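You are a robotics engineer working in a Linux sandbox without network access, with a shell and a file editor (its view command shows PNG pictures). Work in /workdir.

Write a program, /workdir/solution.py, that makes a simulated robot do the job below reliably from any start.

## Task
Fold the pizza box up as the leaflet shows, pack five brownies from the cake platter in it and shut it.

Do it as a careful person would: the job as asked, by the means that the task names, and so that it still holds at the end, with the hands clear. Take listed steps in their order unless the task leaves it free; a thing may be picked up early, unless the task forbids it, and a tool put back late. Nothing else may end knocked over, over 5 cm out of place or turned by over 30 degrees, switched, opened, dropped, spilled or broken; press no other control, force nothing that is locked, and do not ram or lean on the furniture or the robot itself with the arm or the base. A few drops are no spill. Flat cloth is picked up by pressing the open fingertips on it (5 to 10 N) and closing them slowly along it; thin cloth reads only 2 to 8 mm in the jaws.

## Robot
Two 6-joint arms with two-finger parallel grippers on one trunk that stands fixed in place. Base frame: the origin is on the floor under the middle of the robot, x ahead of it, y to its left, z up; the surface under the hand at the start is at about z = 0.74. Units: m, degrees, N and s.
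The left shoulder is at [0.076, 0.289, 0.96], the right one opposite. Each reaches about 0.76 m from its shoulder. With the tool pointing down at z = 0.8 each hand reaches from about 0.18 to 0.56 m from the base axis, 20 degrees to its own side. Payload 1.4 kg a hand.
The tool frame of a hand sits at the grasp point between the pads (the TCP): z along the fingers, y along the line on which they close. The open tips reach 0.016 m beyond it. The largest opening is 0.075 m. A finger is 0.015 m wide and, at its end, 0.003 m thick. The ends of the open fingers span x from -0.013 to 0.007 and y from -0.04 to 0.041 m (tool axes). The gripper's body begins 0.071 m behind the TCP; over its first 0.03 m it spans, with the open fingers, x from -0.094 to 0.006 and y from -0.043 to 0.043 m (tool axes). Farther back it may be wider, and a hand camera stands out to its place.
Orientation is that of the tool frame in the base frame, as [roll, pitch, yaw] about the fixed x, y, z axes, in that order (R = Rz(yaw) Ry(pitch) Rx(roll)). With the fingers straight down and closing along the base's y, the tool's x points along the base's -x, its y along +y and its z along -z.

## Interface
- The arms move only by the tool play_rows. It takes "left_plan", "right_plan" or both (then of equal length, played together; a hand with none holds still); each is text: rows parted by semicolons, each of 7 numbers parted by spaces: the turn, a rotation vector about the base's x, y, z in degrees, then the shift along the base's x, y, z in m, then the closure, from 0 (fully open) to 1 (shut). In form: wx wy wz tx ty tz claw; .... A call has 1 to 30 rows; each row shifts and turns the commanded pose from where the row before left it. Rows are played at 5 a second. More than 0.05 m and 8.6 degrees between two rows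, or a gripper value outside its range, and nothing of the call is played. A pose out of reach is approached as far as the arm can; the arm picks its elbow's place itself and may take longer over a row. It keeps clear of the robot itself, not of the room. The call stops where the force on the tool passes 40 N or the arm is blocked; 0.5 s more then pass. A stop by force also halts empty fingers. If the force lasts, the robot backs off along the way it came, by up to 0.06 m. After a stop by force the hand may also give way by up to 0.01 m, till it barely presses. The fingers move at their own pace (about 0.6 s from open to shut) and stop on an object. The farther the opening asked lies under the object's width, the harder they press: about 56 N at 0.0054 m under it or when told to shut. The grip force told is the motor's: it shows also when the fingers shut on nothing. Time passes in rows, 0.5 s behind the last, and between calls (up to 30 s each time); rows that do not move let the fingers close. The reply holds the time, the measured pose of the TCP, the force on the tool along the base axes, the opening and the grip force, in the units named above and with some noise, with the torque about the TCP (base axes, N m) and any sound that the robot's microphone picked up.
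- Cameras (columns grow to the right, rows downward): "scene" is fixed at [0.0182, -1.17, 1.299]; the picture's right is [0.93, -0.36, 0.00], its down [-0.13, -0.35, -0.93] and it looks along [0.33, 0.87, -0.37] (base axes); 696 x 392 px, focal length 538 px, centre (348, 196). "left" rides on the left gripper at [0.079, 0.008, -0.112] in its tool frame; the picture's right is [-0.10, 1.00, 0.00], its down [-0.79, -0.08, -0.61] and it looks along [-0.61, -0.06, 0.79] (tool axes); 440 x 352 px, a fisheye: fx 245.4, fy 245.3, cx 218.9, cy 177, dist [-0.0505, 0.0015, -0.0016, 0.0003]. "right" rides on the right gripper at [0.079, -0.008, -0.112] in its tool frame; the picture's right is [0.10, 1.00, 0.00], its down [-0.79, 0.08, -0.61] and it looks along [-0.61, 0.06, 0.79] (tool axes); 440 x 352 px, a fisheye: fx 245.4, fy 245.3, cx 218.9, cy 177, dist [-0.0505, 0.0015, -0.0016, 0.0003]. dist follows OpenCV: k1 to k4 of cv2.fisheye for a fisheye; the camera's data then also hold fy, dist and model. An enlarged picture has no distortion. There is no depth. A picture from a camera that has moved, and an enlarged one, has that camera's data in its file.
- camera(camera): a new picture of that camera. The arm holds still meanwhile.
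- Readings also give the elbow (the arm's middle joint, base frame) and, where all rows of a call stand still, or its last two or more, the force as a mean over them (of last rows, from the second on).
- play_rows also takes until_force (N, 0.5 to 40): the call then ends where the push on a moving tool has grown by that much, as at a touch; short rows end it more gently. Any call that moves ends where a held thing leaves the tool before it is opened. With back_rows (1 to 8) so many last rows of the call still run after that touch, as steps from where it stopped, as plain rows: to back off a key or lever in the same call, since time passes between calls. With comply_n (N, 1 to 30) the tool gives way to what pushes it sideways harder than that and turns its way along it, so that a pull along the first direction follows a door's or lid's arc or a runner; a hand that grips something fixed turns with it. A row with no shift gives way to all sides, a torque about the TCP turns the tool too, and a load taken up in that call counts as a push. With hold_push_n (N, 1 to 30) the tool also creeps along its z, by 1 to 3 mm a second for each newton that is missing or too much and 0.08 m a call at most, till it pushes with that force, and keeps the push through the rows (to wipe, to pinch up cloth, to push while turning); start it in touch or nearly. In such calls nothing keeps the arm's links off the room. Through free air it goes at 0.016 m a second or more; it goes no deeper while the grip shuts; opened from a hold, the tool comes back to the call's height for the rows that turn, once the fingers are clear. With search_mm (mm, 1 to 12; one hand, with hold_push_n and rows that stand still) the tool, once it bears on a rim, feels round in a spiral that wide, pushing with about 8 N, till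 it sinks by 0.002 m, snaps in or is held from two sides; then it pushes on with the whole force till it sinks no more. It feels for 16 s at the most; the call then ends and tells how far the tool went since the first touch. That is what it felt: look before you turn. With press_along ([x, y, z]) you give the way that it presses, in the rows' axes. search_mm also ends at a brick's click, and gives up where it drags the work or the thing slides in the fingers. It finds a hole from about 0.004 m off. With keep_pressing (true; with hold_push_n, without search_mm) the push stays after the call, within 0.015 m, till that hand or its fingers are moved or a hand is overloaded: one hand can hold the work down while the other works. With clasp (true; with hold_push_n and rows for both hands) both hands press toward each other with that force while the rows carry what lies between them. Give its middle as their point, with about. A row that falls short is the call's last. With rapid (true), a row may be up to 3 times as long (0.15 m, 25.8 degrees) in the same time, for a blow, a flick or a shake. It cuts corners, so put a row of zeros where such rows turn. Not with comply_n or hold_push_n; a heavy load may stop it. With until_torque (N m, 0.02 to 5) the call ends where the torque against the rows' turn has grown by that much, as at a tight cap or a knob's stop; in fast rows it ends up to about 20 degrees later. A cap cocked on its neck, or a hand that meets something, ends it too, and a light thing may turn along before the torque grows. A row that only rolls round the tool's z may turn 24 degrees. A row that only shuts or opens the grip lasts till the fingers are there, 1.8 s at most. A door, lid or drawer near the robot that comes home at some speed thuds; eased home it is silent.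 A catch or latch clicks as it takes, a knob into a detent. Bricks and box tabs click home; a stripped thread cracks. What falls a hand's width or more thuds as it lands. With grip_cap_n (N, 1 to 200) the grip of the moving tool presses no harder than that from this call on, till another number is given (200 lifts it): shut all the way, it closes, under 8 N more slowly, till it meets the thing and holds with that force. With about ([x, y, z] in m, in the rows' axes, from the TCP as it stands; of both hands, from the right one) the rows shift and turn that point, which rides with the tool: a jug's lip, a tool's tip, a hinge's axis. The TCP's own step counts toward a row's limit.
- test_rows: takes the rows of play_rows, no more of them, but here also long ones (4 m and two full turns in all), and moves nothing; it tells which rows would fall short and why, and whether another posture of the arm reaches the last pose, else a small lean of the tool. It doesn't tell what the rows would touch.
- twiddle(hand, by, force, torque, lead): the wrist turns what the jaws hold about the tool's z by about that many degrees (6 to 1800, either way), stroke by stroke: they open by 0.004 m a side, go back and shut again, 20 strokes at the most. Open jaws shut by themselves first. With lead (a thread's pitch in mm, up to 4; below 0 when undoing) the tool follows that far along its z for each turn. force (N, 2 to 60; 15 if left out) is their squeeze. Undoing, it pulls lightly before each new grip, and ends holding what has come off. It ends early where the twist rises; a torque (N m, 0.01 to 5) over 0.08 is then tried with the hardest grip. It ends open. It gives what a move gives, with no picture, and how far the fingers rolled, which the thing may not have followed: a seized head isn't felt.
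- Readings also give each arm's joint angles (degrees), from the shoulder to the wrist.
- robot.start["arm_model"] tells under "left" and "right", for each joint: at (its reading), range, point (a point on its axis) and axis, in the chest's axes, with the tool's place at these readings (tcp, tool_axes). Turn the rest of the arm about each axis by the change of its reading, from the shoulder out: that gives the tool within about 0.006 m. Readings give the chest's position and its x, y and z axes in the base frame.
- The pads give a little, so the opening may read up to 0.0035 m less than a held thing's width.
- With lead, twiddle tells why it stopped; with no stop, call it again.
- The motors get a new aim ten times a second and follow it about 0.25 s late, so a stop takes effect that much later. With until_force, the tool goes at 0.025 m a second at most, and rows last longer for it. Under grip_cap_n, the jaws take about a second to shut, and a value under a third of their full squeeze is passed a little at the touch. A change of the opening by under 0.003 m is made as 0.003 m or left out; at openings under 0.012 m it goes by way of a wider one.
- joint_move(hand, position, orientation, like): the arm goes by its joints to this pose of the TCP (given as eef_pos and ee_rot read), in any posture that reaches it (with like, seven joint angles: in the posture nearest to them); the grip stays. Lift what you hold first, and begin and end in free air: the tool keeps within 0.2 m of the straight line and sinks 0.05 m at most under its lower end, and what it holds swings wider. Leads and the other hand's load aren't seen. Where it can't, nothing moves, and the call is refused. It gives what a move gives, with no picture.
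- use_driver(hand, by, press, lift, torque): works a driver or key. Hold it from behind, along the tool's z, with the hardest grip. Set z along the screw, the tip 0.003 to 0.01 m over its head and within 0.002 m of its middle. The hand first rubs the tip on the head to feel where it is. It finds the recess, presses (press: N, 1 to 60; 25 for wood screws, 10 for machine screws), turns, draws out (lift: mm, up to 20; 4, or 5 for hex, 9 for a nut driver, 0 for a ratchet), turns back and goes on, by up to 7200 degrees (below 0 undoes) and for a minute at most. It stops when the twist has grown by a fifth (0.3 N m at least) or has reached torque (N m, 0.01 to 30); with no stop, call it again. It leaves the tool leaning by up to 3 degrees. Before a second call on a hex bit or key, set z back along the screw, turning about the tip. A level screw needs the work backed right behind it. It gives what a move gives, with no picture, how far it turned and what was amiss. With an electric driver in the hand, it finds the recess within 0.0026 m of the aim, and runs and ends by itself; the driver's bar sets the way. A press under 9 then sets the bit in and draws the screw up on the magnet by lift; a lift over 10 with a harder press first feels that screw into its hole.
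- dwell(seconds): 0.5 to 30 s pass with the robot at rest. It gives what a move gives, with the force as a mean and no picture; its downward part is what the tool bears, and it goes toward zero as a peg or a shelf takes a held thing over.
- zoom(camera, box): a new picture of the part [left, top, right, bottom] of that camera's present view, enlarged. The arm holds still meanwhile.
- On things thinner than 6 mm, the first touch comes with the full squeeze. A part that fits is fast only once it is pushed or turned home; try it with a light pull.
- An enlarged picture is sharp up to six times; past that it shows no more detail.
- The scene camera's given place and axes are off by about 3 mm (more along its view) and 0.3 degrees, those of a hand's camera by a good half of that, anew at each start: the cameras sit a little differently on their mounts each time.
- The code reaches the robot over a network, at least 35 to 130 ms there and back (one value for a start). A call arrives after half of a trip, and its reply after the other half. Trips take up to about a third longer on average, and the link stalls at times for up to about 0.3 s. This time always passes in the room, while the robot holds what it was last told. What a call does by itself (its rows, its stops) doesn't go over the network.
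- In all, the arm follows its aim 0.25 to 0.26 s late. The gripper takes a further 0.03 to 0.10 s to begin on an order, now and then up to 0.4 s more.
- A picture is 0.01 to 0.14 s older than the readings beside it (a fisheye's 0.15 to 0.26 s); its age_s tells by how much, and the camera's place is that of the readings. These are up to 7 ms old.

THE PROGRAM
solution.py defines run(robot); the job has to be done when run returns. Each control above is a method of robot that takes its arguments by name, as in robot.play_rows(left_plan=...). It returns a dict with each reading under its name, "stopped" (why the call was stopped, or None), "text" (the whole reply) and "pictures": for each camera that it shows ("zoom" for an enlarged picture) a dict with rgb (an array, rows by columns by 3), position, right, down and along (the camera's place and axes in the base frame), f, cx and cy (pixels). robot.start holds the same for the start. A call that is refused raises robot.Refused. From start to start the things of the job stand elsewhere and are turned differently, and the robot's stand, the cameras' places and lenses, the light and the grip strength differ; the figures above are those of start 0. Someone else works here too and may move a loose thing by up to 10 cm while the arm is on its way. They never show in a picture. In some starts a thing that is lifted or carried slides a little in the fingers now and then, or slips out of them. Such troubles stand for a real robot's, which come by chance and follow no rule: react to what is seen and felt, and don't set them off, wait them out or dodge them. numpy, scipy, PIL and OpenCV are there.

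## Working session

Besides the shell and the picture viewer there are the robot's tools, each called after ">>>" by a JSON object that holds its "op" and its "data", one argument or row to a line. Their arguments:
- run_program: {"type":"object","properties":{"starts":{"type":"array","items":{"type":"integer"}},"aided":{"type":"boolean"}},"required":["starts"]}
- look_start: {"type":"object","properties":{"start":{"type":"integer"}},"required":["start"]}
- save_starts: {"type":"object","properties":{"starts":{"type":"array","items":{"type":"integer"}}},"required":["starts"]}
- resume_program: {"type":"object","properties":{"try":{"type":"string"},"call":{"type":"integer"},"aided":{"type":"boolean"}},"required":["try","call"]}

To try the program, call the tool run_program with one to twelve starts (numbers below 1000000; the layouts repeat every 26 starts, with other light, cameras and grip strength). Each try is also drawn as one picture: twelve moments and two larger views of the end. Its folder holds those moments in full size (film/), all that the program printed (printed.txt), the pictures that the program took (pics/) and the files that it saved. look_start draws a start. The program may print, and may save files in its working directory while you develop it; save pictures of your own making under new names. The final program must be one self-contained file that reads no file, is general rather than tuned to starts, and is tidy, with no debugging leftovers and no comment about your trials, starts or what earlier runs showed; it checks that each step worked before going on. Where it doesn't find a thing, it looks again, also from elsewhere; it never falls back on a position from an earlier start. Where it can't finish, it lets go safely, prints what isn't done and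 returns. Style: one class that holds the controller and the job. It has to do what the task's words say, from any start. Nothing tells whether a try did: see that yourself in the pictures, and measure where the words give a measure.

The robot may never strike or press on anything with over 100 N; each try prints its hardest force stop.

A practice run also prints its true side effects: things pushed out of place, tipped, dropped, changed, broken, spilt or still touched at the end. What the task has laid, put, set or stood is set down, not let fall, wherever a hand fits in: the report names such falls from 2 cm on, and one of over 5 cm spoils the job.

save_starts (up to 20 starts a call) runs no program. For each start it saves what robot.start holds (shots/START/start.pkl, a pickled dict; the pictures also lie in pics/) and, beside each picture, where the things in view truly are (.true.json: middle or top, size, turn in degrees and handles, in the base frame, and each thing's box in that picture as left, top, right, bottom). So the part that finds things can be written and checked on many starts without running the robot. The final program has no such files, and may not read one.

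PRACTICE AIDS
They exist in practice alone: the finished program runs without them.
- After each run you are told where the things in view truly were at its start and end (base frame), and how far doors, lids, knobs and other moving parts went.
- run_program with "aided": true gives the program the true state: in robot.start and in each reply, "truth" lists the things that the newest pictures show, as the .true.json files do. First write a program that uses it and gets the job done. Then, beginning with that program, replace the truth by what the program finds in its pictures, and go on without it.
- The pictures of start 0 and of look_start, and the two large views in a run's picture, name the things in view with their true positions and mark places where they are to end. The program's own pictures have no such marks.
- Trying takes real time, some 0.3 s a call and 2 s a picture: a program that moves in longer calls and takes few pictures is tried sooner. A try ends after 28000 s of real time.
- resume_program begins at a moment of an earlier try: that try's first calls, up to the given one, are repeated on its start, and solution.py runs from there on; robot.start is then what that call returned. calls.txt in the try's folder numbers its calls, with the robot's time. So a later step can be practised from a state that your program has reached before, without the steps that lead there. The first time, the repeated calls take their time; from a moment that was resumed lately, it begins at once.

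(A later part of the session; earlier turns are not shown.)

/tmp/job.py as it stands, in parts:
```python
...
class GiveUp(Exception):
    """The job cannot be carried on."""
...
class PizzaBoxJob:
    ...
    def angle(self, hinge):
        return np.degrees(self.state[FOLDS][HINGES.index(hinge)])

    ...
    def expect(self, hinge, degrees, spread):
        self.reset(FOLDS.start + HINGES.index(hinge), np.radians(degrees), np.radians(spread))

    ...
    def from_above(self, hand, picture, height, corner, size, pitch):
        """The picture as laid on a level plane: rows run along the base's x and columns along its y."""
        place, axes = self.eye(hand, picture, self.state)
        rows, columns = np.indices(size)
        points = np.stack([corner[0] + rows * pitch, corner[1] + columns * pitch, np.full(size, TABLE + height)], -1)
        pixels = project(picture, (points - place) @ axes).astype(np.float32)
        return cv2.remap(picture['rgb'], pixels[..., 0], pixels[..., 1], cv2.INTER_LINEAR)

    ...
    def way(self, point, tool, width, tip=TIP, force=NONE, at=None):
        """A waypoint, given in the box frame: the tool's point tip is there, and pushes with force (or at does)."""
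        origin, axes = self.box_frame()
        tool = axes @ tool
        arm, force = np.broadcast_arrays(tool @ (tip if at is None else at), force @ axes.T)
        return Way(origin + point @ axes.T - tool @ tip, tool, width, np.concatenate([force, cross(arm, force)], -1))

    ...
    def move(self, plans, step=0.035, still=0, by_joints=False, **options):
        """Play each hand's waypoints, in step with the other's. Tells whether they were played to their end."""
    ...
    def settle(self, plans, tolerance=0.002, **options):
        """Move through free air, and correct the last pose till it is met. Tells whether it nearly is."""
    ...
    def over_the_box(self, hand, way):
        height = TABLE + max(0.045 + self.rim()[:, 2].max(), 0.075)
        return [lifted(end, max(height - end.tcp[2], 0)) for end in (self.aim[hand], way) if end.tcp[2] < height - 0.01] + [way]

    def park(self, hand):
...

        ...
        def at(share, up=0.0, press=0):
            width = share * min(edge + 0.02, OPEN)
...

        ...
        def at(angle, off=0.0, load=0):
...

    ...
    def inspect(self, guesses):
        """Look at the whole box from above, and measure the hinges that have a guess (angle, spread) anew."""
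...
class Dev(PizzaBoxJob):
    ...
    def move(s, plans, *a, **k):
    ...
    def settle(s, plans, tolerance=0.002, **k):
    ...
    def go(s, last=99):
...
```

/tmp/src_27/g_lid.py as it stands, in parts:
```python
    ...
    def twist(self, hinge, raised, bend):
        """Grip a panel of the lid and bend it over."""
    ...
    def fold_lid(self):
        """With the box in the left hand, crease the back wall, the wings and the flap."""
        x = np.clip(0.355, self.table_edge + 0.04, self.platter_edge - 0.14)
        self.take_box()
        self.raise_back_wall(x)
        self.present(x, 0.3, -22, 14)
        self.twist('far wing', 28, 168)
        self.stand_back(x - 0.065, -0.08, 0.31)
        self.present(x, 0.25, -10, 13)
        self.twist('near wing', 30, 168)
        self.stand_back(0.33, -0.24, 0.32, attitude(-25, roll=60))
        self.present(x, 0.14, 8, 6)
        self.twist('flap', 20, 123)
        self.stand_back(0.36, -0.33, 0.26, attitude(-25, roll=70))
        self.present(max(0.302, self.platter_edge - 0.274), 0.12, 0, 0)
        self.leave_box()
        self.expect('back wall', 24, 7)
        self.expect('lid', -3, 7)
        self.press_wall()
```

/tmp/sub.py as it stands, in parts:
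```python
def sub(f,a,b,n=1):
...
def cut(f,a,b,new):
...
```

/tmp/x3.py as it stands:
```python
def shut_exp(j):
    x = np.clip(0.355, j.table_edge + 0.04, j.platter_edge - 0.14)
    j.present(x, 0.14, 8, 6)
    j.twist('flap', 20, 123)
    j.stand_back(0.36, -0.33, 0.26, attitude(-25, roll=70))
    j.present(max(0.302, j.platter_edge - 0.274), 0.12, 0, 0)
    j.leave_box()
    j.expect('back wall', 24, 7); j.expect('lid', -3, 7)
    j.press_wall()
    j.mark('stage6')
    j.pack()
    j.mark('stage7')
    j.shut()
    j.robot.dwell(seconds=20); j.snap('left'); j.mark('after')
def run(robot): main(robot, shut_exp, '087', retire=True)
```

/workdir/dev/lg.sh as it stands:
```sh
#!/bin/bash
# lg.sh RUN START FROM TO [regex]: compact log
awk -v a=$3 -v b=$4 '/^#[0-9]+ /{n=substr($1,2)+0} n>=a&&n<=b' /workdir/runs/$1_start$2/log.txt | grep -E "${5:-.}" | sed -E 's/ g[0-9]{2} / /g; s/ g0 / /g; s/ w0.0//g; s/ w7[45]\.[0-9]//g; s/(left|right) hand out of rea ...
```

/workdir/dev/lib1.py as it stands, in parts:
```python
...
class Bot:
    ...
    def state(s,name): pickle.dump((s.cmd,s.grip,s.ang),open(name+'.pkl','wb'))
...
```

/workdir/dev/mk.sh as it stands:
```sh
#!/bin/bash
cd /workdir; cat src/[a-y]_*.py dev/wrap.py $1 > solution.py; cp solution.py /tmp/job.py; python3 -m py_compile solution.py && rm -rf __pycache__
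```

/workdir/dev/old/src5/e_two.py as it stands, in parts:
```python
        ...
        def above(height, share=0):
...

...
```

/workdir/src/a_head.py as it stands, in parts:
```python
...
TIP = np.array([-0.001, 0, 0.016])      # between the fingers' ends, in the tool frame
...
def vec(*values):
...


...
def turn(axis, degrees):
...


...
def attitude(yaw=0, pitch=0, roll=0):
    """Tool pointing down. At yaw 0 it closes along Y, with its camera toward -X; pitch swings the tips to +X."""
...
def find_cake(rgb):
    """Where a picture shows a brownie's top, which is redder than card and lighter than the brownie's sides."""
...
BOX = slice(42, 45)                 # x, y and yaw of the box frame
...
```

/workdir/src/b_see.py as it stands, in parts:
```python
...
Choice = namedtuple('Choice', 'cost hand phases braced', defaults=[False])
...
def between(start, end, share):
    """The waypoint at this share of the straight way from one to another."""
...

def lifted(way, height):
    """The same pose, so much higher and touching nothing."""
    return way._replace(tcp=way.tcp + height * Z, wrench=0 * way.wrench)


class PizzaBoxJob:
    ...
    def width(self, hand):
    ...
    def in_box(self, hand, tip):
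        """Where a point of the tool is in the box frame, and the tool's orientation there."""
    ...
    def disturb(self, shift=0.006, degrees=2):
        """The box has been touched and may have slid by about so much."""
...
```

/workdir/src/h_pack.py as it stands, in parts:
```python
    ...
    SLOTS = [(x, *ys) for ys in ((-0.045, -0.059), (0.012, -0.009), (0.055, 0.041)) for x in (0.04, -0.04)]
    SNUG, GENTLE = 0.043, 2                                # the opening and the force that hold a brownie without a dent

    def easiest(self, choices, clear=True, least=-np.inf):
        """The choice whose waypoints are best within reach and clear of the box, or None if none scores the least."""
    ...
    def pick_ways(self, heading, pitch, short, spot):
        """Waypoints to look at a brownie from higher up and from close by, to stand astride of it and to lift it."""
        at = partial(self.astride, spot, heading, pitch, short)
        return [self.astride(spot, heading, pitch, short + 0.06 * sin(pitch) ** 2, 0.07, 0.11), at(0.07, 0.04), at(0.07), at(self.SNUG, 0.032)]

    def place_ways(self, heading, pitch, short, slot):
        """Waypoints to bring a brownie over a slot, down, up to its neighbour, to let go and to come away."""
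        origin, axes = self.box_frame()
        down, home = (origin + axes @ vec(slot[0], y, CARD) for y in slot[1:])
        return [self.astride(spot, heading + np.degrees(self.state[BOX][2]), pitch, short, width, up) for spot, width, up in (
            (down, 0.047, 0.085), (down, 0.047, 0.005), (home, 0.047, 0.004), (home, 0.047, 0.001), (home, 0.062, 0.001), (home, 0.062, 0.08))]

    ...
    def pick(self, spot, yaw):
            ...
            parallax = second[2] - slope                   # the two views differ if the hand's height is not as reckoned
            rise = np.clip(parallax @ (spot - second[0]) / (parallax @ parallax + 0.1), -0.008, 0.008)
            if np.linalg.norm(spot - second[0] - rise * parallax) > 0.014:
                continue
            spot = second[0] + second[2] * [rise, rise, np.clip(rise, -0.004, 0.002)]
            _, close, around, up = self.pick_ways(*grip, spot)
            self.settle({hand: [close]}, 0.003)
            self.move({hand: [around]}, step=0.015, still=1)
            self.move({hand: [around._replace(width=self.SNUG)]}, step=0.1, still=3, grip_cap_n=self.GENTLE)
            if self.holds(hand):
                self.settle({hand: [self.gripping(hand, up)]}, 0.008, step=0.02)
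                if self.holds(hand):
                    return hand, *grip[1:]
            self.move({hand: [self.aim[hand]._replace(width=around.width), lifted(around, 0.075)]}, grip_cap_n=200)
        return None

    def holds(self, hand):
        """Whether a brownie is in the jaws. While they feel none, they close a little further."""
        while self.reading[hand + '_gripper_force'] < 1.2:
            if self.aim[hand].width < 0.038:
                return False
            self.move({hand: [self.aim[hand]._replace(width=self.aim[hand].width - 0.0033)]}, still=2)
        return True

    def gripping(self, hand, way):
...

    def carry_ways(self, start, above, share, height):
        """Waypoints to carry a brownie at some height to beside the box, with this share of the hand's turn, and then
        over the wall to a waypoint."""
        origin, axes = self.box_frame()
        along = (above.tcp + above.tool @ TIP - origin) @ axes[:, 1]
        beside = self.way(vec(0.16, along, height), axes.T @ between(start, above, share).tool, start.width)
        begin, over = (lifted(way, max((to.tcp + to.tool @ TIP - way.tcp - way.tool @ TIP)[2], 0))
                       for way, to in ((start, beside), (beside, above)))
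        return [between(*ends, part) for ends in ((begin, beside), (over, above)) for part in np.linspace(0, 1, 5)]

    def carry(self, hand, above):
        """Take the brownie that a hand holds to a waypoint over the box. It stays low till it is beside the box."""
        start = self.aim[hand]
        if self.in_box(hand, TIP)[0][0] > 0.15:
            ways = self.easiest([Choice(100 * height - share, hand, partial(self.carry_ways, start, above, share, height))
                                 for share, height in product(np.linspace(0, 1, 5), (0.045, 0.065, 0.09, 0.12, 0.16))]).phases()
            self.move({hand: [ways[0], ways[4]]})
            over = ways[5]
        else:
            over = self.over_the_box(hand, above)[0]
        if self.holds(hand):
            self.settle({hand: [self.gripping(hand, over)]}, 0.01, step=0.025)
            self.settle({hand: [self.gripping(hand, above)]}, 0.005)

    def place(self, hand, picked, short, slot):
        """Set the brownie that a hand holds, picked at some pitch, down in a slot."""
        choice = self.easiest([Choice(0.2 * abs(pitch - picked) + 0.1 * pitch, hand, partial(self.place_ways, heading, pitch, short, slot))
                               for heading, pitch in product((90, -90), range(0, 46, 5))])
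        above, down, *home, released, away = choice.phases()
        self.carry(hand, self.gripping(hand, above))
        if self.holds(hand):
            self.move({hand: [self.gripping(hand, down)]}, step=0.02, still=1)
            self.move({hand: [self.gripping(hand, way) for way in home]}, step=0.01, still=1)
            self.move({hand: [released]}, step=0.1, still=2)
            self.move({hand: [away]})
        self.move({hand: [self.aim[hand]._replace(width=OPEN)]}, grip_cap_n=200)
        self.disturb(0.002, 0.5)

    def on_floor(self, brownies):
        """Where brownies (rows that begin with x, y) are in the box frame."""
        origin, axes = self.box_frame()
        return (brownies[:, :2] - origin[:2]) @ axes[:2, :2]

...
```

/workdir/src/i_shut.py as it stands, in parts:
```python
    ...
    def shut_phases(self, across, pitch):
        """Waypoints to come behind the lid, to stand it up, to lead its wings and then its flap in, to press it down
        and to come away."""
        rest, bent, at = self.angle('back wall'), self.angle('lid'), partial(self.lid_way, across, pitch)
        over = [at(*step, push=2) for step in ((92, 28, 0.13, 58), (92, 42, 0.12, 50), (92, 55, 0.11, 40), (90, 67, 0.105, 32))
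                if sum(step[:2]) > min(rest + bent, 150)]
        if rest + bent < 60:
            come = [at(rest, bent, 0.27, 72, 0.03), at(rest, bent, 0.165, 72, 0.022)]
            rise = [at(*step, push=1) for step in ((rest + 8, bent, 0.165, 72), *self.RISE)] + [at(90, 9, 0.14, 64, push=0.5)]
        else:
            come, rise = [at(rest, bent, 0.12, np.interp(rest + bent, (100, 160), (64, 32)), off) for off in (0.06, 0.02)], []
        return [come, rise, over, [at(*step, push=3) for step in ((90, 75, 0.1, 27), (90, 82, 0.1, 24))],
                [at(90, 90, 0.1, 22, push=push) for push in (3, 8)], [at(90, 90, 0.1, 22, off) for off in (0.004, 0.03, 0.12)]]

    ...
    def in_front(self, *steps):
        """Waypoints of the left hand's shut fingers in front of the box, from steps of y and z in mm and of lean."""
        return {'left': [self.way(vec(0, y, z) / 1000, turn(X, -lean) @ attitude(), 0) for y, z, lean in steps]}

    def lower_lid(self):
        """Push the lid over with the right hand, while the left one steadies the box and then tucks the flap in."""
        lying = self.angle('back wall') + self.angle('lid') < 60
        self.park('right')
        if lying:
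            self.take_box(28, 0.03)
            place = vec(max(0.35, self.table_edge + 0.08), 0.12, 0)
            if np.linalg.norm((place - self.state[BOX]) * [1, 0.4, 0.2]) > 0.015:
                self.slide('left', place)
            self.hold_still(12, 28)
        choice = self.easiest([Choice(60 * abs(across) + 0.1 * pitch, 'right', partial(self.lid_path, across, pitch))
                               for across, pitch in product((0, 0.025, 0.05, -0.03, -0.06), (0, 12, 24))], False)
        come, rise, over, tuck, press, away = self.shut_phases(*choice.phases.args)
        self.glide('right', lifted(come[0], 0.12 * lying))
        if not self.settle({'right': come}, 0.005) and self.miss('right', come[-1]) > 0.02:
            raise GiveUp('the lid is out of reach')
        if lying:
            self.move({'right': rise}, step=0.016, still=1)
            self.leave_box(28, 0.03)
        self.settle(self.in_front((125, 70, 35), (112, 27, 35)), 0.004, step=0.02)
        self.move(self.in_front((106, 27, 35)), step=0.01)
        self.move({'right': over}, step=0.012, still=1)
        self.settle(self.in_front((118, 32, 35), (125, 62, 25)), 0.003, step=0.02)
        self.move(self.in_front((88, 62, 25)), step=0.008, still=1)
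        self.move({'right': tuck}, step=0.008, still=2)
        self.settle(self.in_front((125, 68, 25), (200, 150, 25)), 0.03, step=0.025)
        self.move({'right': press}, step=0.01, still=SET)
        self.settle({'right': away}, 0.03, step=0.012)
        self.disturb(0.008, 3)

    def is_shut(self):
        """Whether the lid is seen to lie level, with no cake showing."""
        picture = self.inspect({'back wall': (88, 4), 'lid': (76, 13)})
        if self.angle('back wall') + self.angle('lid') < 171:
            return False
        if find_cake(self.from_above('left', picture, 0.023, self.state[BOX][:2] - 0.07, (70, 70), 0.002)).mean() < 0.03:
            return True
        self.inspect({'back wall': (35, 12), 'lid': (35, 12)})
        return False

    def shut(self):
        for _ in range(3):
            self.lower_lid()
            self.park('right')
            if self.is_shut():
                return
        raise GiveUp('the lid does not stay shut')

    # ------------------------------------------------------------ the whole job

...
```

```bash
cd /workdir; cat > /tmp/p4.py <<'EOF'
exec(open('/tmp/sub.py').read())
sub('h_pack.py', '''    SNUG, GENTLE = 0.043, 2                                # the opening and the force that hold a brownie without a dent
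''', '''    GENTLE = 2.8                                           # the force that holds a brownie without a dent
''')
sub('h_pack.py', "at(self.SNUG, 0.032)]", "at(0.047, 0.032)]")
sub('h_pack.py', '''            self.move({hand: [around._replace(width=self.SNUG)]}, step=0.1, still=3, grip_cap_n=self.GENTLE)
            if self.holds(hand):
                self.settle({hand: [self.gripping(hand, up)]}, 0.008, step=0.02)
                if self.holds(hand):
                    return hand, *grip[1:]
            self.move({hand: [self.aim[hand]._replace(width=around.width), lifted(around, 0.075)]}, grip_cap_n=200)
''', '''            self.set_jaws(hand, 0, self.GENTLE)
            if self.width(hand) > 0.0455:                  # they have stalled by rubbing on the platter
                self.set_jaws(hand, 0, self.GENTLE + 1)
            if self.holds(hand):
                self.settle({hand: [gripping(up)]}, 0.008, step=0.02)
                if self.holds(hand):
                    return hand, *grip[1:]
            self.set_jaws(hand, around.width, self.GENTLE)
            self.move({hand: [lifted(around, 0.075)]}, grip_cap_n=200)
''')
cut('h_pack.py', "    def holds(self, hand):", "    def carry_ways(self", '''    def set_jaws(self, hand, width, cap):
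        """Tell the jaws an opening in one go: part of the way shut, they would squeeze a soft thing too hard."""
        self.move({hand: [self.aim[hand]._replace(width=width)] * 2}, step=1, still=2, grip_cap_n=cap)

    def holds(self, hand):
        return 0.034 < self.width(hand) < 0.053

''')
sub('h_pack.py', "axes.T @ between(start, above, share).tool, start.width)", "axes.T @ between(start, above, share).tool, above.width)")
cut('h_pack.py', "    def carry(self, hand, above):", "    def on_floor(self", '''    def carry(self, hand, above):
        """Take the brownie that a hand holds to a waypoint over the box. It stays low till it is beside the box."""
        start = self.aim[hand]._replace(width=above.width)
        if self.in_box(hand, TIP)[0][0] > 0.15:
            ways = self.easiest([Choice(100 * height - share, hand, partial(self.carry_ways, start, above, share, height))
                                 for share, height in product(np.linspace(0, 1, 5), (0.045, 0.065, 0.09, 0.12, 0.16))]).phases()
            self.move({hand: [gripping(ways[0]), gripping(ways[4])]})
            over = ways[5]
        else:
            over = self.over_the_box(hand, above)[0]
        if self.holds(hand):
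            self.settle({hand: [gripping(over)]}, 0.01, step=0.025)
            self.settle({hand: [gripping(above)]}, 0.005)

    def place(self, hand, picked, short, slot):
        """Set the brownie that a hand holds, picked at some pitch, down in a slot."""
        choice = self.easiest([Choice(0.2 * abs(pitch - picked) + 0.1 * pitch, hand, partial(self.place_ways, heading, pitch, short, slot))
                               for heading, pitch in product((90, -90), range(0, 46, 5))])
        above, down, *home, away = choice.phases()
        self.carry(hand, above)
        if self.holds(hand):
            self.move({hand: [gripping(down)]}, step=0.02, still=1)
            self.move({hand: [gripping(way) for way in home]}, step=0.01, still=1)
        self.set_jaws(hand, away.width, self.GENTLE)
        self.move({hand: [lifted(self.aim[hand], 0.08)]}, grip_cap_n=200)
        self.disturb(0.002, 0.5)

''')
sub('h_pack.py', "(home, 0.047, 0.001), (home, 0.062, 0.001), (home, 0.062, 0.08))]", "(home, 0.047, 0.001), (home, 0.062, 0.001))]")
sub('h_pack.py', "up to its neighbour, to let go and to come away.", "up to its neighbour and to let go.")
sub('h_pack.py', "above, down, *home, away = choice", "above, down, *home, released = choice")
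sub('h_pack.py', "self.set_jaws(hand, away.width,", "self.set_jaws(hand, released.width,")
sub('b_see.py', '''def lifted(way, height):''', '''def gripping(way):
    return way._replace(width=0)


def lifted(way, height):''')
EOF
python3 /tmp/p4.py; dev/mk.sh /tmp/e.py; timeout 300 python3 /tmp/l6.py 2>&1 | tail -5; grep "MARK stage7" /tmp/rep/l[14].txt;  dev/mk.sh /tmp/x3.py
```

```text
GIVEUP the lid does not stay shut
GIVEUP the lid does not stay shut
/tmp/rep/l1.txt:MARK stage7 #168 t303 FW=90 WT=89 IW=90 BW=31 L=2 FL=70 fS=91 fFE=90 fBE=88 fW=94 nS=91 nFE=90 nBE=88 nW=95
/tmp/rep/l4.txt:MARK stage7 #172 t308 FW=90 WT=89 IW=90 BW=32 L=2 FL=69 fS=91 fFE=90 fBE=88 fW=95 nS=91 nFE=90 nBE=88 nW=95
```

>>> {"op": "resume_program", "data": {
  "try": "087_start29",
  "call": 226,
  "aided": true
}}

```text
start 29: the program ran to its end; ended at 892 s after 193 calls; force stops 1, the hardest at 50 N; side effects: none; picture: runs/093_start29/film.png
truly, at the start (base frame, m): pizza box middle [0.379, -0.087, 0.741], turned 165.0 degrees; brownie middle [0.616, 0.11, 0.757], turned -87.0 degrees; pizza box inside top [0.379, -0.089, 0.743], turned 165.0 degrees; brownie middle [0.615, -0.2, 0.757], turned -87.0 degrees; brownie middle [0.615, -0.045, 0.757], turned -91.0 degrees; brownie middle [0.614, 0.033, 0.757], turned -92.0 degrees; brownie middle [0.616, -0.122, 0.757], turned -88.0 degrees; pizza box back wall middle [0.346, -0.21, 0.741], turned to -0.0 degrees (shut 90.0, open 0.0); pizza box right front ear middle [0.295, 0.068, 0.741], turned to -0.0 degrees (shut 90.0, open 0.0); pizza box inner wall middle [0.428, 0.091, 0.741], turned to 0.0 degrees (shut 90.0, open 0.0); pizza box wall top middle [0.42, 0.064, 0.741], turned to -0.0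 degrees (shut 90.0, open 0.0); pizza box right back ear middle [0.228, -0.177, 0.741], turned to 0.0 degrees (shut 90.0, open 0.0); pizza box left back ear middle [0.464, -0.242, 0.741], turned to 0.0 degrees (shut 90.0, open 0.0); pizza box front wall middle [0.413, 0.036, 0.741], turned to -0.0 degrees (shut 90.0, open 0.0); pizza box right side middle [0.262, -0.055, 0.741], turned to -0.0 degrees (shut 90.0, open 0.0); pizza box left side middle [0.497, -0.119, 0.741], turned to 0.0 degrees (shut 90.0, open 0.0)
truly, at the end (base frame, m): pizza box middle [0.383, 0.213, 0.741], turned -167.0 degrees; brownie middle [0.429, 0.171, 0.753], turned 14.0 degrees; pizza box inside top [0.383, 0.211, 0.743], turned -167.0 degrees; brownie middle [0.331, 0.215, 0.753], turned 2.0 degrees; brownie middle [0.424, 0.219, 0.753], turned 14.0 degrees; brownie middle [0.336, 0.264, 0.753], turned -179.0 degrees; brownie middle [0.41, 0.265, 0.753], turned -166.0 degrees; pizza box wall top middle [0.36, 0.309, 0.793], turned to 85.2 degrees (shut 90.0, open 0.0); pizza box front wall middle [0.359, 0.312, 0.767], turned to 89.5 degrees (shut 90.0, open 0.0); pizza box inner wall middle [0.361, 0.305, 0.768], turned to 94.0 degrees (shut 90.0, open 0.0); pizza box lid flap middle [0.397, 0.153, 0.968], turned to 68.5 degrees (shut 90.0, open 0.0); pizza box right side middle [0.289, 0.191, 0.767], turned to 91.5 degrees (shut 90.0, open 0.0); pizza box left side middle [0.476, 0.235, 0.767], turned to 91.4 degrees (shut 90.0, open 0.0); pizza box right lid wing middle [0.313, 0.106, 0.871], turned to 90.0 degrees (shut 90.0, open 0.0); pizza box left lid wing middle [0.491, 0.148, 0.871], turned to 93.8 degrees (shut 90.0, open 0.0); pizza box lid middle [0.408, 0.107, 0.874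], turned to 55.8 degrees (shut 90.0, open 0.0)
truly, parts that move: pizza box back wall turns from 90 (shut) to 0 (open) degrees: -0 at the start, -0 to 90.7 on the way, 59.5 at the end; pizza box right front ear turns from 90 (shut) to 0 (open) degrees: -0 at the start, -0 to 89.8 on the way, 89.6 at the end; pizza box inner wall turns from 90 (shut) to 0 (open) degrees: 0 at the start, 0 to 99.3 on the way, 94 at the end; pizza box wall top turns from 90 (shut) to 0 (open) degrees: -0 at the start, -0 to 90 on the way, 85.2 at the end; pizza box right back ear turns from 90 (shut) to 0 (open) degrees: 0 at the start, 0 to 121.6 on the way, 92.5 at the end; pizza box left back ear turns from 90 (shut) to 0 (open) degrees: 0 at the start, 0 to 98.9 on the way, 98.9 at the end; pizza box front wall turns from 90 (shut) to 0 (open) degrees: -0 at the start, -0 to 90.5 on the way, 89.5 at the end; pizza box right side turns from 90 (shut) to 0 (open) degrees: -0 at the start, -0 to 91.6 on the way, 91.5 at the end
stage6 #250 t560; stage7 #351 t726; GIVEUP the lid does not stay shut
MARK stop #417 t888 BW=60 nFE=90 IW=94 WT=85 nBE=92 fBE=99 FW=90 nS=92 fS=91 FL=68 L=56 fW=94 nW=90 fFE=90; MARK end #419 t892 BW=60 nFE=90 IW=94 WT=85 nBE=92 fBE=99 FW=90 nS=92 fS=91 FL=68 L=56 fW=94 nW=90 fFE=90;
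```

```bash
cd /workdir; W=175 dev/lg.sh 093 29 351 400 | cut -c1-175
```

```text
#351 look_in SEE l ok 0.95 111 est 302,119,-0.7 FW~89(89)±1 WT~82(89)±3 IW~98(91)±4 BW~27(27)±3 FL~68(70)±10 fS~88(91)±1 fFE~83(90)±3 fBE~100(98)±4 fW~90(94)±4 nS~92(90)±1 nFE
MARK stage7 #351 BW=27 nFE=90 IW=91 WT=89 nBE=95 fBE=98 FW=89 nS=90 fS=91 FL=70 L=2 fW=94 nW=92 fFE=90
#352 take_box |l -15,97,100 w30.0 F-0,-1,1 
#353 take_box SEE l ok 0.95 236 est 302,119,-0.6 FW~89(89)±1 WT~80(89)±3 IW~98(91)±4 BW~27(27)±2 FL~68(70)±10 fS~89(91)±1 fFE~84(90)±2 fBE~101(98)±3 fW~91(94)±2 nS~91(90)±1 nF
#354 take_box |l -16,98,64 w30.0 F1,-1,1 
#355 take_box |l -16,97,28 w30.0 F-0,-1,2 
#356 take_box B310,119,-1.0 IW=92 |l -17,97,26 w9.0 F0,1,2 
#357 slide B353,120,-2.0 |l 28,101,26 w9.0 F-2,0,-1 
#358 hold_stil B353,120,-1.0 |l -19,99,26 w9.0 F1,-2,14 
#359 lower_lid |r -1,-400,240 F1,1,0 
#360 lower_lid |r -1,-303,81 F-0,0,1 
#361 lower_lid B352,121,-1.0 L=11 |r -4,-79,192 F1,-0,0 
#362 leave_box B353,120,-1.0 WT=86 |l -17,95,73 w29.8 F0,0,-1 
#363 lower_lid |l 0,111,27 F1,1,1 
#364 lower_lid |l -2,104,25 F-2,-0,1 
#365 lower_lid L=66 BW=91 |r -5,-0,99 F-1,-1,1 
#366 lower_lid |l -1,124,61 F-0,0,-2 
#367 lower_lid FL=78 |l 1,95,57 F1,3,-2 
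#368 lower_lid L=70 FL=77 |r -4,2,91 F-2,-4,7 
#369 lower_lid L=80 FL=69 |l -2,201,148 F-1,-0,-1 
#371 lower_lid L=87 |r -4,2,60 F0,-0,8 
#372 lower_lid FL=55 L=57 |r -5,2,176 F0,-1,-0 
#373 park L=54 |r -53,-566,227 w73.0 F0,0,-1 
#374 inspect |l 1,128,153 F-0,-0,0 
#375 inspect SEE l ok 0.64 137 est 344,124,-1.4 FW~91(90)±2 WT~80(86)±4 IW~98(93)±5 BW~91(91)±2 L~86(54)±2 FL~70(55)±2 fS~92(91)±1 fFE~84(90)±3 fBE~101(98)±4 fW~91(94)±4 nS~91
#376 inspect |l 1,129,150 F1,-1,-0 
#377 inspect SEE l ok 0.84 110 est 345,124,-1.3 FW~91(90)±1 WT~79(86)±4 IW~98(93)±5 BW~27(91)±6 L~35(54)±12 FL~70(55)±2 fS~92(91)±1 fFE~85(90)±3 fBE~101(98)±4 fW~91(94)±4 nS~9
#378 park |l -51,326,225 F1,2,-0 
#379 lower_lid BW=53 nBE=91 fBE=91 |r -6,-257,102 F-1,0,1 
#380 lower_lid |r -5,-223,120 F0,-1,-1 
#381 lower_lid |r -4,-223,119 F-1,0,0 
#382 lower_lid |l 0,112,27 F-0,1,1 
#383 lower_lid |l -2,105,25 F-0,0,0 
#384 lower_lid B364,142,4.0 IW=93 L=61 nW=90 nS=92 BW=85 |r 2,8,120 F0,1,1 
#385 lower_lid B362,134,3.0 L=70 |l -1,124,61 F0,1,-1 
#386 lower_lid FL=83 |l -1,98,57 F-0,1,-2 
#387 lower_lid L=74 FL=85 |r -3,3,91 F-1,-5,7 
#388 lower_lid L=84 BW=87 FL=66 |l -2,201,149 F-1,-0,0 
#390 lower_lid L=88 BW=88 |r -4,3,60 F-0,-1,8 
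#391 lower_lid FL=54 L=57 BW=75 |r -5,1,172 F1,-0,0 
#392 park |r -34,-571,227 F1,-0,0 
#393 inspect |l -2,200,241 F-1,-1,0 OOR 4 0.015
#394 inspect |l 2,128,152 F1,-1,1 
#395 inspect SEE l ok 0.53 99 est 353,137,2.2 FW~92(90)±1 WT~80(86)±3 IW~108(93)±3 BW~88(75)±2 L~90(56)±2 FL~69(55)±2 fS~92(91)±1 fFE~85(90)±3 fBE~101(91)±4 fW~91(93)±4 nS~91(
#396 inspect |l -0,130,150 F0,0,1 
#397 inspect SEE l ok 0.81 153 est 354,138,2.5 FW~92(90)±1 WT~80(86)±3 IW~109(93)±3 BW~27(75)±8 L~35(56)±12 FL~69(55)±2 fS~91(91)±1 fFE~86(90)±1 fBE~101(91)±4 fW~91(93)±4 nS~9
#398 park |l -39,317,225 F2,1,0 
#399 lower_lid BW=54 fBE=89 |r -0,-259,102 F-1,0,1 
#400 lower_lid |r -1,-224,120 F1,0,-1 
```

```bash
cd /workdir; cat /tmp/l6.py; grep -n "^FINGER" -A4 src/a_head.py; cat > /tmp/p5.py <<'EOF'
exec(open('/tmp/sub.py').read())
sub('i_shut.py', "(92, 55, 0.11, 40), (90, 67, 0.105, 32))", "(92, 55, 0.11, 40), (90, 71, 0.105, 30))")
sub('i_shut.py', "[at(*step, push=3) for step in ((90, 75, 0.1, 27), (90, 82, 0.1, 24))],", "[at(90, bent, 0.105, lean, push=2) for bent, lean in ((75, 28), (79, 26), (84, 24))],")
sub('i_shut.py', "[at(90, 90, 0.1, 22, push=push) for push in (3, 8)], [at(90, 90, 0.1, 22, off)", "[at(90, 90, 0.105, 22, push=push) for push in (3, 8)], [at(90, 90, 0.105, 22, off)")
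sub('i_shut.py', '''        self.settle(self.in_front((118, 32, 35), (125, 62, 25)), 0.003, step=0.02)
        self.move(self.in_front((88, 62, 25)), step=0.008, still=1)
        self.move({'right': tuck}, step=0.008, still=2)
        self.settle(self.in_front((125, 68, 25), (200, 150, 25)), 0.03, step=0.025)
''', '''        self.settle(self.in_front((135, 35), (140, 80), (130, 106)), 0.003, step=0.02)
        self.move(self.in_front((103, 91), (85, 80)), step=0.008, still=1)
        self.move({'right': tuck, **self.in_front((85, 70), (86, 64), (90, 64))}, step=0.005, still=2)
        self.settle(self.in_front((125, 72), (200, 150)), 0.03, step=0.025)
''')
sub('i_shut.py', "self.in_front((125, 70, 35), (112, 27, 35))", "self.in_front((125, 70), (112, 27))")
sub('i_shut.py', "self.in_front((106, 27, 35))", "self.in_front((106, 27))")
sub('i_shut.py', '''from steps of y and z in mm and of lean."""
        return {'left': [self.way(vec(0, y, z) / 1000, turn(X, -lean) @ attitude(), 0) for y, z, lean in steps]}''',
'''from steps of y and z in mm."""
        return {'left': [self.way(vec(0, *step) / 1000, turn(X, -38) @ attitude(), 0) for step in steps]}''')
cut('i_shut.py', "    def is_shut(self):", "    # ------------------------------------------------------------ the whole job", '''    def is_shut(self):
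        """Whether the lid is seen to lie level, with no cake showing."""
        picture = self.inspect({'back wall': (88, 4), 'lid': (80, 12)})
        cake = find_cake(self.from_above('left', picture, 0.023, self.state[BOX][:2] - 0.07, (70, 70), 0.002))
        return self.angle('back wall') + self.angle('lid') > 171 and cake.mean() < 0.03

    def shut(self):
        for _ in range(3):
            self.lower_lid()
            self.park('right')
            if self.is_shut():
                return
            self.expect('back wall', 74, 4)
            self.expect('lid', 57, 4)
        raise GiveUp('the lid does not stay shut')

''')
sub('g_lid.py', "self.twist('flap', 20, 123)", "self.twist('flap', 20, 135)")
EOF
python3 /tmp/p5.py; dev/mk.sh /tmp/e.py; timeout 300 python3 /tmp/l6.py 2>&1 | tail -5; for i in 1 4; do sed -n '/MARK stage7/,$p' /tmp/rep/l$i.txt | cut -c1-170 | sed -n '8,28p'; done
```

```text
exec(open('/workdir/dev/rep/lab.py').read())
def f(seed):
    j=setup(seed,(.37,0,0),dict(fS=(92,91),nS=(92,91),fFE=(85,90),nFE=(85,90),fBE=(85,85),nBE=(85,85),FW=(90,90),WT=(90,90),IW=(90,90)),log='/tmp/rep/l%d.txt'%seed)
    j.stage=5; t=time.time()
    try: j.go()
    except GiveUp as e: return 'GIVEUP %s'%e
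    except Exception: return traceback.format_exc()[-600:]
    return ' '.join('%s%.0f'%(short(n),a) for n,a in j.w.angles().items())+' t%.0f real%.0f'%(j.w.t,time.time()-t)
def g(seed):
    j=setup(seed,(.37,0,0),dict(fS=(92,91),nS=(92,91),fFE=(85,90),nFE=(85,90),fBE=(85,85),nBE=(85,85),FW=(90,90),WT=(90,90),IW=(90,90)),log='/tmp/rep/l%d.txt'%seed,blind=False)
    j.stage=5; t=time.time()
    try: j.go()
    except GiveUp as e: return 'GIVEUP %s'%e
    except Exception: return traceback.format_exc()[-600:]
    return ' '.join('%s%.0f'%(short(n),a) for n,a in j.w.angles().items())+' t%.0f real%.0f'%(j.w.t,time.time()-t)
for r in pmap(g,(1,4)): print(r)
27:FINGER = np.array([[x, y, z] for z, xs, ys in ((0.018, (-0.012, 0.009), (-0.002, 0.005)), (-0.06, (-0.06, 0.009), (-0.002, 0.025)))
28-                   for x in xs for y in ys])          # the corners of a wedge that holds a finger
29-NONE = np.zeros(3)
30-
31-
FW90 WT88 IW92 BW88 L91 FL88 fS91 fFE90 fBE89 fW94 nS91 nFE90 nBE89 nW95 t365 real33
FW90 WT89 IW91 BW88 L91 FL88 fS91 fFE90 fBE89 fW95 nS91 nFE90 nBE89 nW94 t360 real32
#176 t319 hold_stil:1492 B347,119,-0.7  |l -19,98,27 w9.7 g28 F-1,-3,14 
#177 t321 lower_lid:1827  |r 0,-390,267 w0.0 g42 F-0,-1,-1 
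#178 t323 lower_lid:1828 B347,119,-0.6  |r 3,-298,98 w0.0 g42 F-0,-1,-1 
#179 t329 lower_lid:1831 B347,119,-0.5 BW=86 L=16 FL=77 fBE=90 nBE=90 |r 0,-81,194 w0.0 g42 F1,0,1 
#180 t331 leave_box:1487 B348,120,-0.4  |l -16,94,76 w30.0 g0 F1,-2,2 
#181 t334 lower_lid:1833 WT=88 |l 2,112,28 w0.0 g42 F1,0,1 
#182 t335 lower_lid:1834  |l 1,106,28 w0.0 g42 F0,-1,-3 
#183 t338 lower_lid:1835 B348,119,-0.4 BW=91 L=70 |r 1,3,91 w0.0 g42 F-2,1,-1 
#184 t341 lower_lid:1836  |l 1,129,106 w0.0 g42 F0,2,-0 
#185 t343 lower_lid:1837 IW=90 BW=87 L=75 FL=98 |l 1,88,83 w0.0 g42 F1,4,0 
#186 t345 lower_lid:1838 B348,118,-0.5 BW=88 L=81 FL=94 |r 0,3,73 w0.0 g42 F-2,1,-0 |l 1,92,61 w0.0 g42 F-1,-0,-1 
#187 t348 lower_lid:1839 IW=92 L=86 FL=92 |l -1,199,149 w0.0 g42 F-0,-1,1 
#189 t355 lower_lid:1840 L=93 FL=86 |r -0,5,51 w0.0 g42 F-2,4,5 
#190 t359 lower_lid:1841 L=91 FL=88 |r -0,6,178 w0.0 g42 F1,1,2 
#191 t362 park:845  |r -49,-570,223 w75.0 g0 F0,-1,2 
#192 t365 inspect:1269  |l -1,125,151 w75.0 g0 F-0,1,2 
#193 t365 inspect:1272  SEE l ok 0.88 224  est 347,122,-0.0 FW~93(90)±1 WT~89(88)±5 IW~89(92)±5 BW~91(88)±1 L~87(91)±1 FL~87(88)±8 fS~92(91)±1 fFE~83(90)±4 fBE~86(89)±5 f
MARK stage8 #193 t365 FW=90 WT=88 IW=92 BW=88 L=91 FL=88 fS=91 fFE=90 fBE=89 fW=94 nS=91 nFE=90 nBE=89 nW=95
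#177 t315 lower_lid:1827 B349,116,-0.6 WT=90 |r -1,-388,268 w0.0 g42 F-3,-1,-0 
#178 t317 lower_lid:1828 B350,116,-0.5  |r 2,-296,100 w0.0 g42 F1,2,1 
#179 t322 lower_lid:1831 B350,116,-0.3 BW=87 L=15 FL=76 fBE=90 nBE=90 |r 0,-83,190 w0.0 g42 F1,-0,1 
#180 t325 leave_box:1487 WT=89 |l -13,96,74 w30.0 g0 F-1,-0,-0 
#181 t328 lower_lid:1833  |l -1,113,24 w0.0 g42 F1,-0,2 
#182 t328 lower_lid:1834  |l 1,105,29 w0.0 g42 F1,0,2 
#183 t332 lower_lid:1835 B350,116,-0.4 BW=91 L=69 |r 1,6,95 w0.0 g42 F1,1,3 
#184 t334 lower_lid:1836  |l 3,132,108 w0.0 g42 F1,-0,1 
#185 t335 lower_lid:1836 L=70 |l 2,131,107 w0.0 g42 F2,2,2 
#186 t338 lower_lid:1837 BW=87 L=74 FL=95 |l 1,88,83 w0.0 g42 F-1,2,1 
#187 t340 lower_lid:1838 L=82 FL=93 |r -0,6,73 w0.0 g42 F0,-2,2 |l 1,91,65 w0.0 g42 F-1,0,0 
#188 t343 lower_lid:1839  |l 3,199,151 w0.0 g42 F2,-1,-0 
#190 t350 lower_lid:1840 BW=88 L=93 FL=86 |r 0,7,51 w0.0 g42 F1,3,6 
#191 t354 lower_lid:1841 B350,116,-0.3 L=91 FL=88 |r -2,2,171 w0.0 g42 F-0,-3,2 
#192 t357 park:845  |r -41,-569,225 w75.0 g0 F0,1,2 
#193 t360 inspect:1269  |l -0,127,150 w75.0 g0 F-2,1,1 
#194 t360 inspect:1272  SEE l ok 0.90 220  est 350,120,-0.3 FW~92(90)±1 WT~80(89)±4 IW~100(91)±4 BW~90(88)±1 L~88(91)±1 FL~84(88)±9 fS~92(91)±1 fFE~88(90)±2 fBE~84(89)±4 
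MARK stage8 #194 t360 FW=90 WT=89 IW=91 BW=88 L=91 FL=88 fS=91 fFE=90 fBE=89 fW=95 nS=91 nFE=90 nBE=89 nW=94
```

```bash
cd /workdir; sed -i "s/'flap', 20, 123/'flap', 20, 135/" /tmp/x3.py; dev/mk.sh /tmp/x3.py
```

```text
(no output)
```

>>> {"op": "resume_program", "data": {
  "try": "087_start29",
  "call": 226,
  "aided": true
}}

```text
start 29: the program ran to its end; ended at 876 s after 188 calls; force stops 1, the hardest at 44 N; side effects: none; picture: runs/094_start29/film.png
truly, at the start (base frame, m): pizza box middle [0.379, -0.087, 0.741], turned 165.0 degrees; brownie middle [0.616, 0.11, 0.757], turned -87.0 degrees; pizza box inside top [0.379, -0.089, 0.743], turned 165.0 degrees; brownie middle [0.615, -0.2, 0.757], turned -87.0 degrees; brownie middle [0.615, -0.045, 0.757], turned -91.0 degrees; brownie middle [0.614, 0.033, 0.757], turned -92.0 degrees; brownie middle [0.616, -0.122, 0.757], turned -88.0 degrees; pizza box back wall middle [0.346, -0.21, 0.741], turned to -0.0 degrees (shut 90.0, open 0.0); pizza box right front ear middle [0.295, 0.068, 0.741], turned to -0.0 degrees (shut 90.0, open 0.0); pizza box inner wall middle [0.428, 0.091, 0.741], turned to 0.0 degrees (shut 90.0, open 0.0); pizza box wall top middle [0.42, 0.064, 0.741], turned to -0.0 degrees (shut 90.0, open 0.0); pizza box right back ear middle [0.228, -0.177, 0.741], turned to 0.0 degrees (shut 90.0, open 0.0); pizza box left back ear middle [0.464, -0.242, 0.741], turned to 0.0 degrees (shut 90.0, open 0.0); pizza box front wall middle [0.413, 0.036, 0.741], turned to -0.0 degrees (shut 90.0, open 0.0); pizza box right side middle [0.262, -0.055, 0.741], turned to -0.0 degrees (shut 90.0, open 0.0); pizza box left side middle [0.497, -0.119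, 0.741], turned to 0.0 degrees (shut 90.0, open 0.0)
truly, at the end (base frame, m): pizza box inside top [0.363, 0.128, 0.743], turned -179.0 degrees; pizza box wall top middle [0.361, 0.228, 0.793], turned to 85.8 degrees (shut 90.0, open 0.0); pizza box front wall middle [0.361, 0.231, 0.767], turned to 89.5 degrees (shut 90.0, open 0.0); pizza box inner wall middle [0.361, 0.224, 0.768], turned to 93.4 degrees (shut 90.0, open 0.0); pizza box lid flap middle [0.362, 0.22, 0.765], turned to 85.6 degrees (shut 90.0, open 0.0); pizza box lid middle [0.363, 0.123, 0.789], turned to 94.2 degrees (shut 90.0, open 0.0); pizza box right side middle [0.267, 0.128, 0.767], turned to 90.7 degrees (shut 90.0, open 0.0); pizza box right lid wing middle [0.271, 0.124, 0.769], turned to 90.6 degrees (shut 90.0, open 0.0); pizza box left side middle [0.459, 0.131, 0.767], turned to 90.6 degrees (shut 90.0, open 0.0); pizza box left lid wing middle [0.454, 0.127, 0.769], turned to 91.2 degrees (shut 90.0, open 0.0)
truly, parts that move: pizza box back wall turns from 90 (shut) to 0 (open) degrees: -0 at the start, -0 to 90.7 on the way, 87.7 at the end; pizza box right front ear turns from 90 (shut) to 0 (open) degrees: -0 at the start, -0 to 89.9 on the way, 89.6 at the end; pizza box inner wall turns from 90 (shut) to 0 (open) degrees: 0 at the start, 0 to 99.2 on the way, 93.4 at the end; pizza box wall top turns from 90 (shut) to 0 (open) degrees: -0 at the start, -0 to 89.5 on the way, 85.8 at the end; pizza box right back ear turns from 90 (shut) to 0 (open) degrees: 0 at the start, 0 to 95.2 on the way, 90.4 at the end; pizza box left back ear turns from 90 (shut) to 0 (open) degrees: 0 at the start, 0 to 98.5 on the way, 90.4 at the end; pizza box front wall turns from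 90 (shut) to 0 (open) degrees: -0 at the start, -0 to 90.4 on the way, 89.5 at the end; pizza box right side turns from 90 (shut) to 0 (open) degrees: -0 at the start, -0 to 90.7 on the way, 90.7 at the end
stage6 #248 t554; stage7 #354 t723; GIVEUP the lid does not stay shut
MARK stop #412 t872 BW=88 nFE=90 IW=93 WT=86 nBE=90 fBE=90 FW=90 nS=91 fS=91 FL=86 L=94 fW=91 nW=91 fFE=90; MARK end #414 t876 BW=88 nFE=90 IW=93 WT=86 nBE=90 fBE=90 FW=90 nS=91 fS=91 FL=86 L=94 fW=91 nW=91 fFE=90;
```

```bash
cd /workdir; sed -n '/MARK stage7/,$p' runs/094_start29/log.txt | cut -c1-170 | head -50
```

```text
MARK stage7 #354 t723 BW=26 nFE=90 IW=91 WT=88 nBE=95 fBE=98 FW=89 nS=90 fS=91 FL=78 L=2 fW=94 nW=92 fFE=90
#355 t726 take_box:1473  |l -15,98,102 w29.6 g0 F-0,0,1 
#356 t726 take_box:1474  SEE l ok 0.88 199  est 302,121,-0.0 FW~90(89)±1 WT~73(88)±5 IW~98(91)±4 BW~26(26)±2 L~1(2)±2 FL~75(78)±10 fS~89(91)±1 fFE~85(90)±2 fBE~100(98)±4 
#357 t728 take_box:1475  |l -15,98,66 w29.6 g0 F0,0,0 
#358 t729 take_box:1476  |l -15,97,29 w29.6 g0 F1,1,0 
#359 t731 take_box:1477 B310,121,0.0 IW=93 |l -17,97,28 w8.9 g38 F-0,0,1 
#360 t733 slide:973 B357,118,-1.0  |l 32,96,29 w8.9 g38 F-1,1,-0 
#361 t734 hold_stil:1492  |l -13,96,29 w8.9 g38 F3,-2,14 
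#362 t737 lower_lid:1827  |r -1,-402,235 w0.0 g44 F-0,0,0 
#363 t739 lower_lid:1828  |r -1,-305,77 w0.0 g44 F0,-1,0 
#364 t745 lower_lid:1831 L=11 |r 0,-81,189 w0.0 g44 F1,1,-1 
#365 t748 leave_box:1487 WT=86 |l -18,96,75 w29.9 g0 F-0,-0,-1 
#366 t750 lower_lid:1833  |l 0,111,29 w0.0 g44 F0,-1,1 
#367 t751 lower_lid:1834  |l -0,105,27 w0.0 g44 F-1,-1,0 
#368 t755 lower_lid:1835 L=70 BW=91 |r -1,0,89 w0.0 g44 F-1,-1,1 
#369 t757 lower_lid:1836  |l -1,130,106 w0.0 g45 F-0,0,-1 
#370 t760 lower_lid:1837 FL=87 L=76 BW=87 |l 2,87,82 w0.0 g45 F0,2,1 
#371 t762 lower_lid:1838 FL=93 |r -1,2,79 w0.0 g44 F-2,-4,6 |l 1,91,65 w0.0 g44 F1,1,0 
#372 t765 lower_lid:1839 BW=91 |l -0,197,152 w0.0 g44 F-2,-1,-0 
#374 t772 lower_lid:1840  |r -1,4,80 w0.0 g45 F-1,-4,16 
#375 t776 lower_lid:1841 FL=78 L=57 |r -3,5,174 w0.0 g44 F-1,-1,-0 
#376 t779 park:845 nBE=92 |r -48,-568,224 w72.6 g0 F2,-0,0 
#377 t782 inspect:1269 L=43 |l 2,127,154 w75.0 g0 F0,-0,0 
#378 t782 inspect:1272  SEE l ok 0.62 155  est 348,122,-1.3 FW~93(90)±2 WT~89(86)±4 IW~99(93)±4 BW~90(91)±2 L~87(43)±2 FL~71(78)±2 fS~92(91)±1 fFE~86(90)±3 fBE~100(98)±4 
#379 t785 park:845  |l -54,327,225 w75.0 g0 F-1,-1,-1 
#380 t788 lower_lid:1827 L=49 BW=61 fBE=92 |r -1,-83,183 w0.0 g41 F-0,-0,0 
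#381 t789 lower_lid:1828 L=57 BW=67 |r -2,-55,157 w0.0 g41 F-0,-2,1 
#382 t794 lower_lid:1833  |l -0,112,28 w0.0 g44 F-0,1,0 
#383 t794 lower_lid:1834  |l -1,106,26 w0.0 g44 F1,0,0 
#384 t797 lower_lid:1835 B363,132,1.0 L=75 nW=91 BW=86 fW=91 |r -5,-4,85 w0.0 g41 F-2,-1,0 
#385 t800 lower_lid:1836  |l -1,130,106 w0.0 g44 F-0,0,-1 
#386 t802 lower_lid:1837 B363,130,1.0 FL=102 L=76 |l 2,88,82 w0.0 g45 F0,1,1 
#387 t805 lower_lid:1838 L=85 FL=96 |r -5,1,68 w0.0 g42 F-2,-2,3 |l 0,95,62 w0.0 g45 F-1,1,-0 
#388 t807 lower_lid:1839 FL=91 nBE=90 |l -1,199,151 w0.0 g45 F-1,-1,-1 
#390 t815 lower_lid:1840 L=94 BW=88 FL=86 |r -5,1,52 w0.0 g41 F-1,-2,8 
#391 t819 lower_lid:1841  |r -2,4,169 w0.0 g42 F-1,0,0 
#392 t822 park:845  |r -33,-572,227 w72.8 g0 F2,0,1 
#393 t823 inspect:1269  |l -1,199,218 w0.0 g44 F0,-0,-1  left hand out of reach, approached as far as the arm can: row 2 (row 2: joint 4 at its end (1 is at the shoulder)
#394 t827 inspect:1269  |l 0,129,152 w75.0 g0 F0,1,1 
#395 t827 inspect:1272  SEE l ok 0.85 190  est 353,132,0.2 FW~92(90)±1 WT~89(86)±4 IW~99(93)±4 BW~90(88)±1 L~87(94)±1 FL~71(86)±2 fS~92(91)±1 fFE~86(90)±3 fBE~100(92)±5 f
#396 t830 park:845  |l -53,319,224 w75.0 g0 F-1,-1,-0 
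#397 t833 lower_lid:1827 fBE=90 |r -1,-83,185 w0.0 g45 F-1,-0,0 
#398 t834 lower_lid:1828  |r -3,-55,158 w0.0 g45 F-1,-1,-0 
#399 t839 lower_lid:1833  |l -1,112,29 w0.0 g44 F-0,0,2 
#400 t840 lower_lid:1834  |l 2,105,26 w0.0 g44 F1,-0,1 
#401 t842 lower_lid:1835  |r -3,-5,85 w0.0 g45 F-1,-2,0 
#402 t845 lower_lid:1836  |l -2,128,106 w0.0 g44 F-1,-1,-0 
#403 t847 lower_lid:1837  |l 1,85,82 w0.0 g45 F0,-0,0 
#404 t850 lower_lid:1838  |r -3,-2,61 w0.0 g44 F-1,-2,1 |l -2,90,64 w0.0 g45 F-1,-0,0 
#405 t852 lower_lid:1839  |l -0,199,151 w0.0 g45 F-1,-0,-1 
```

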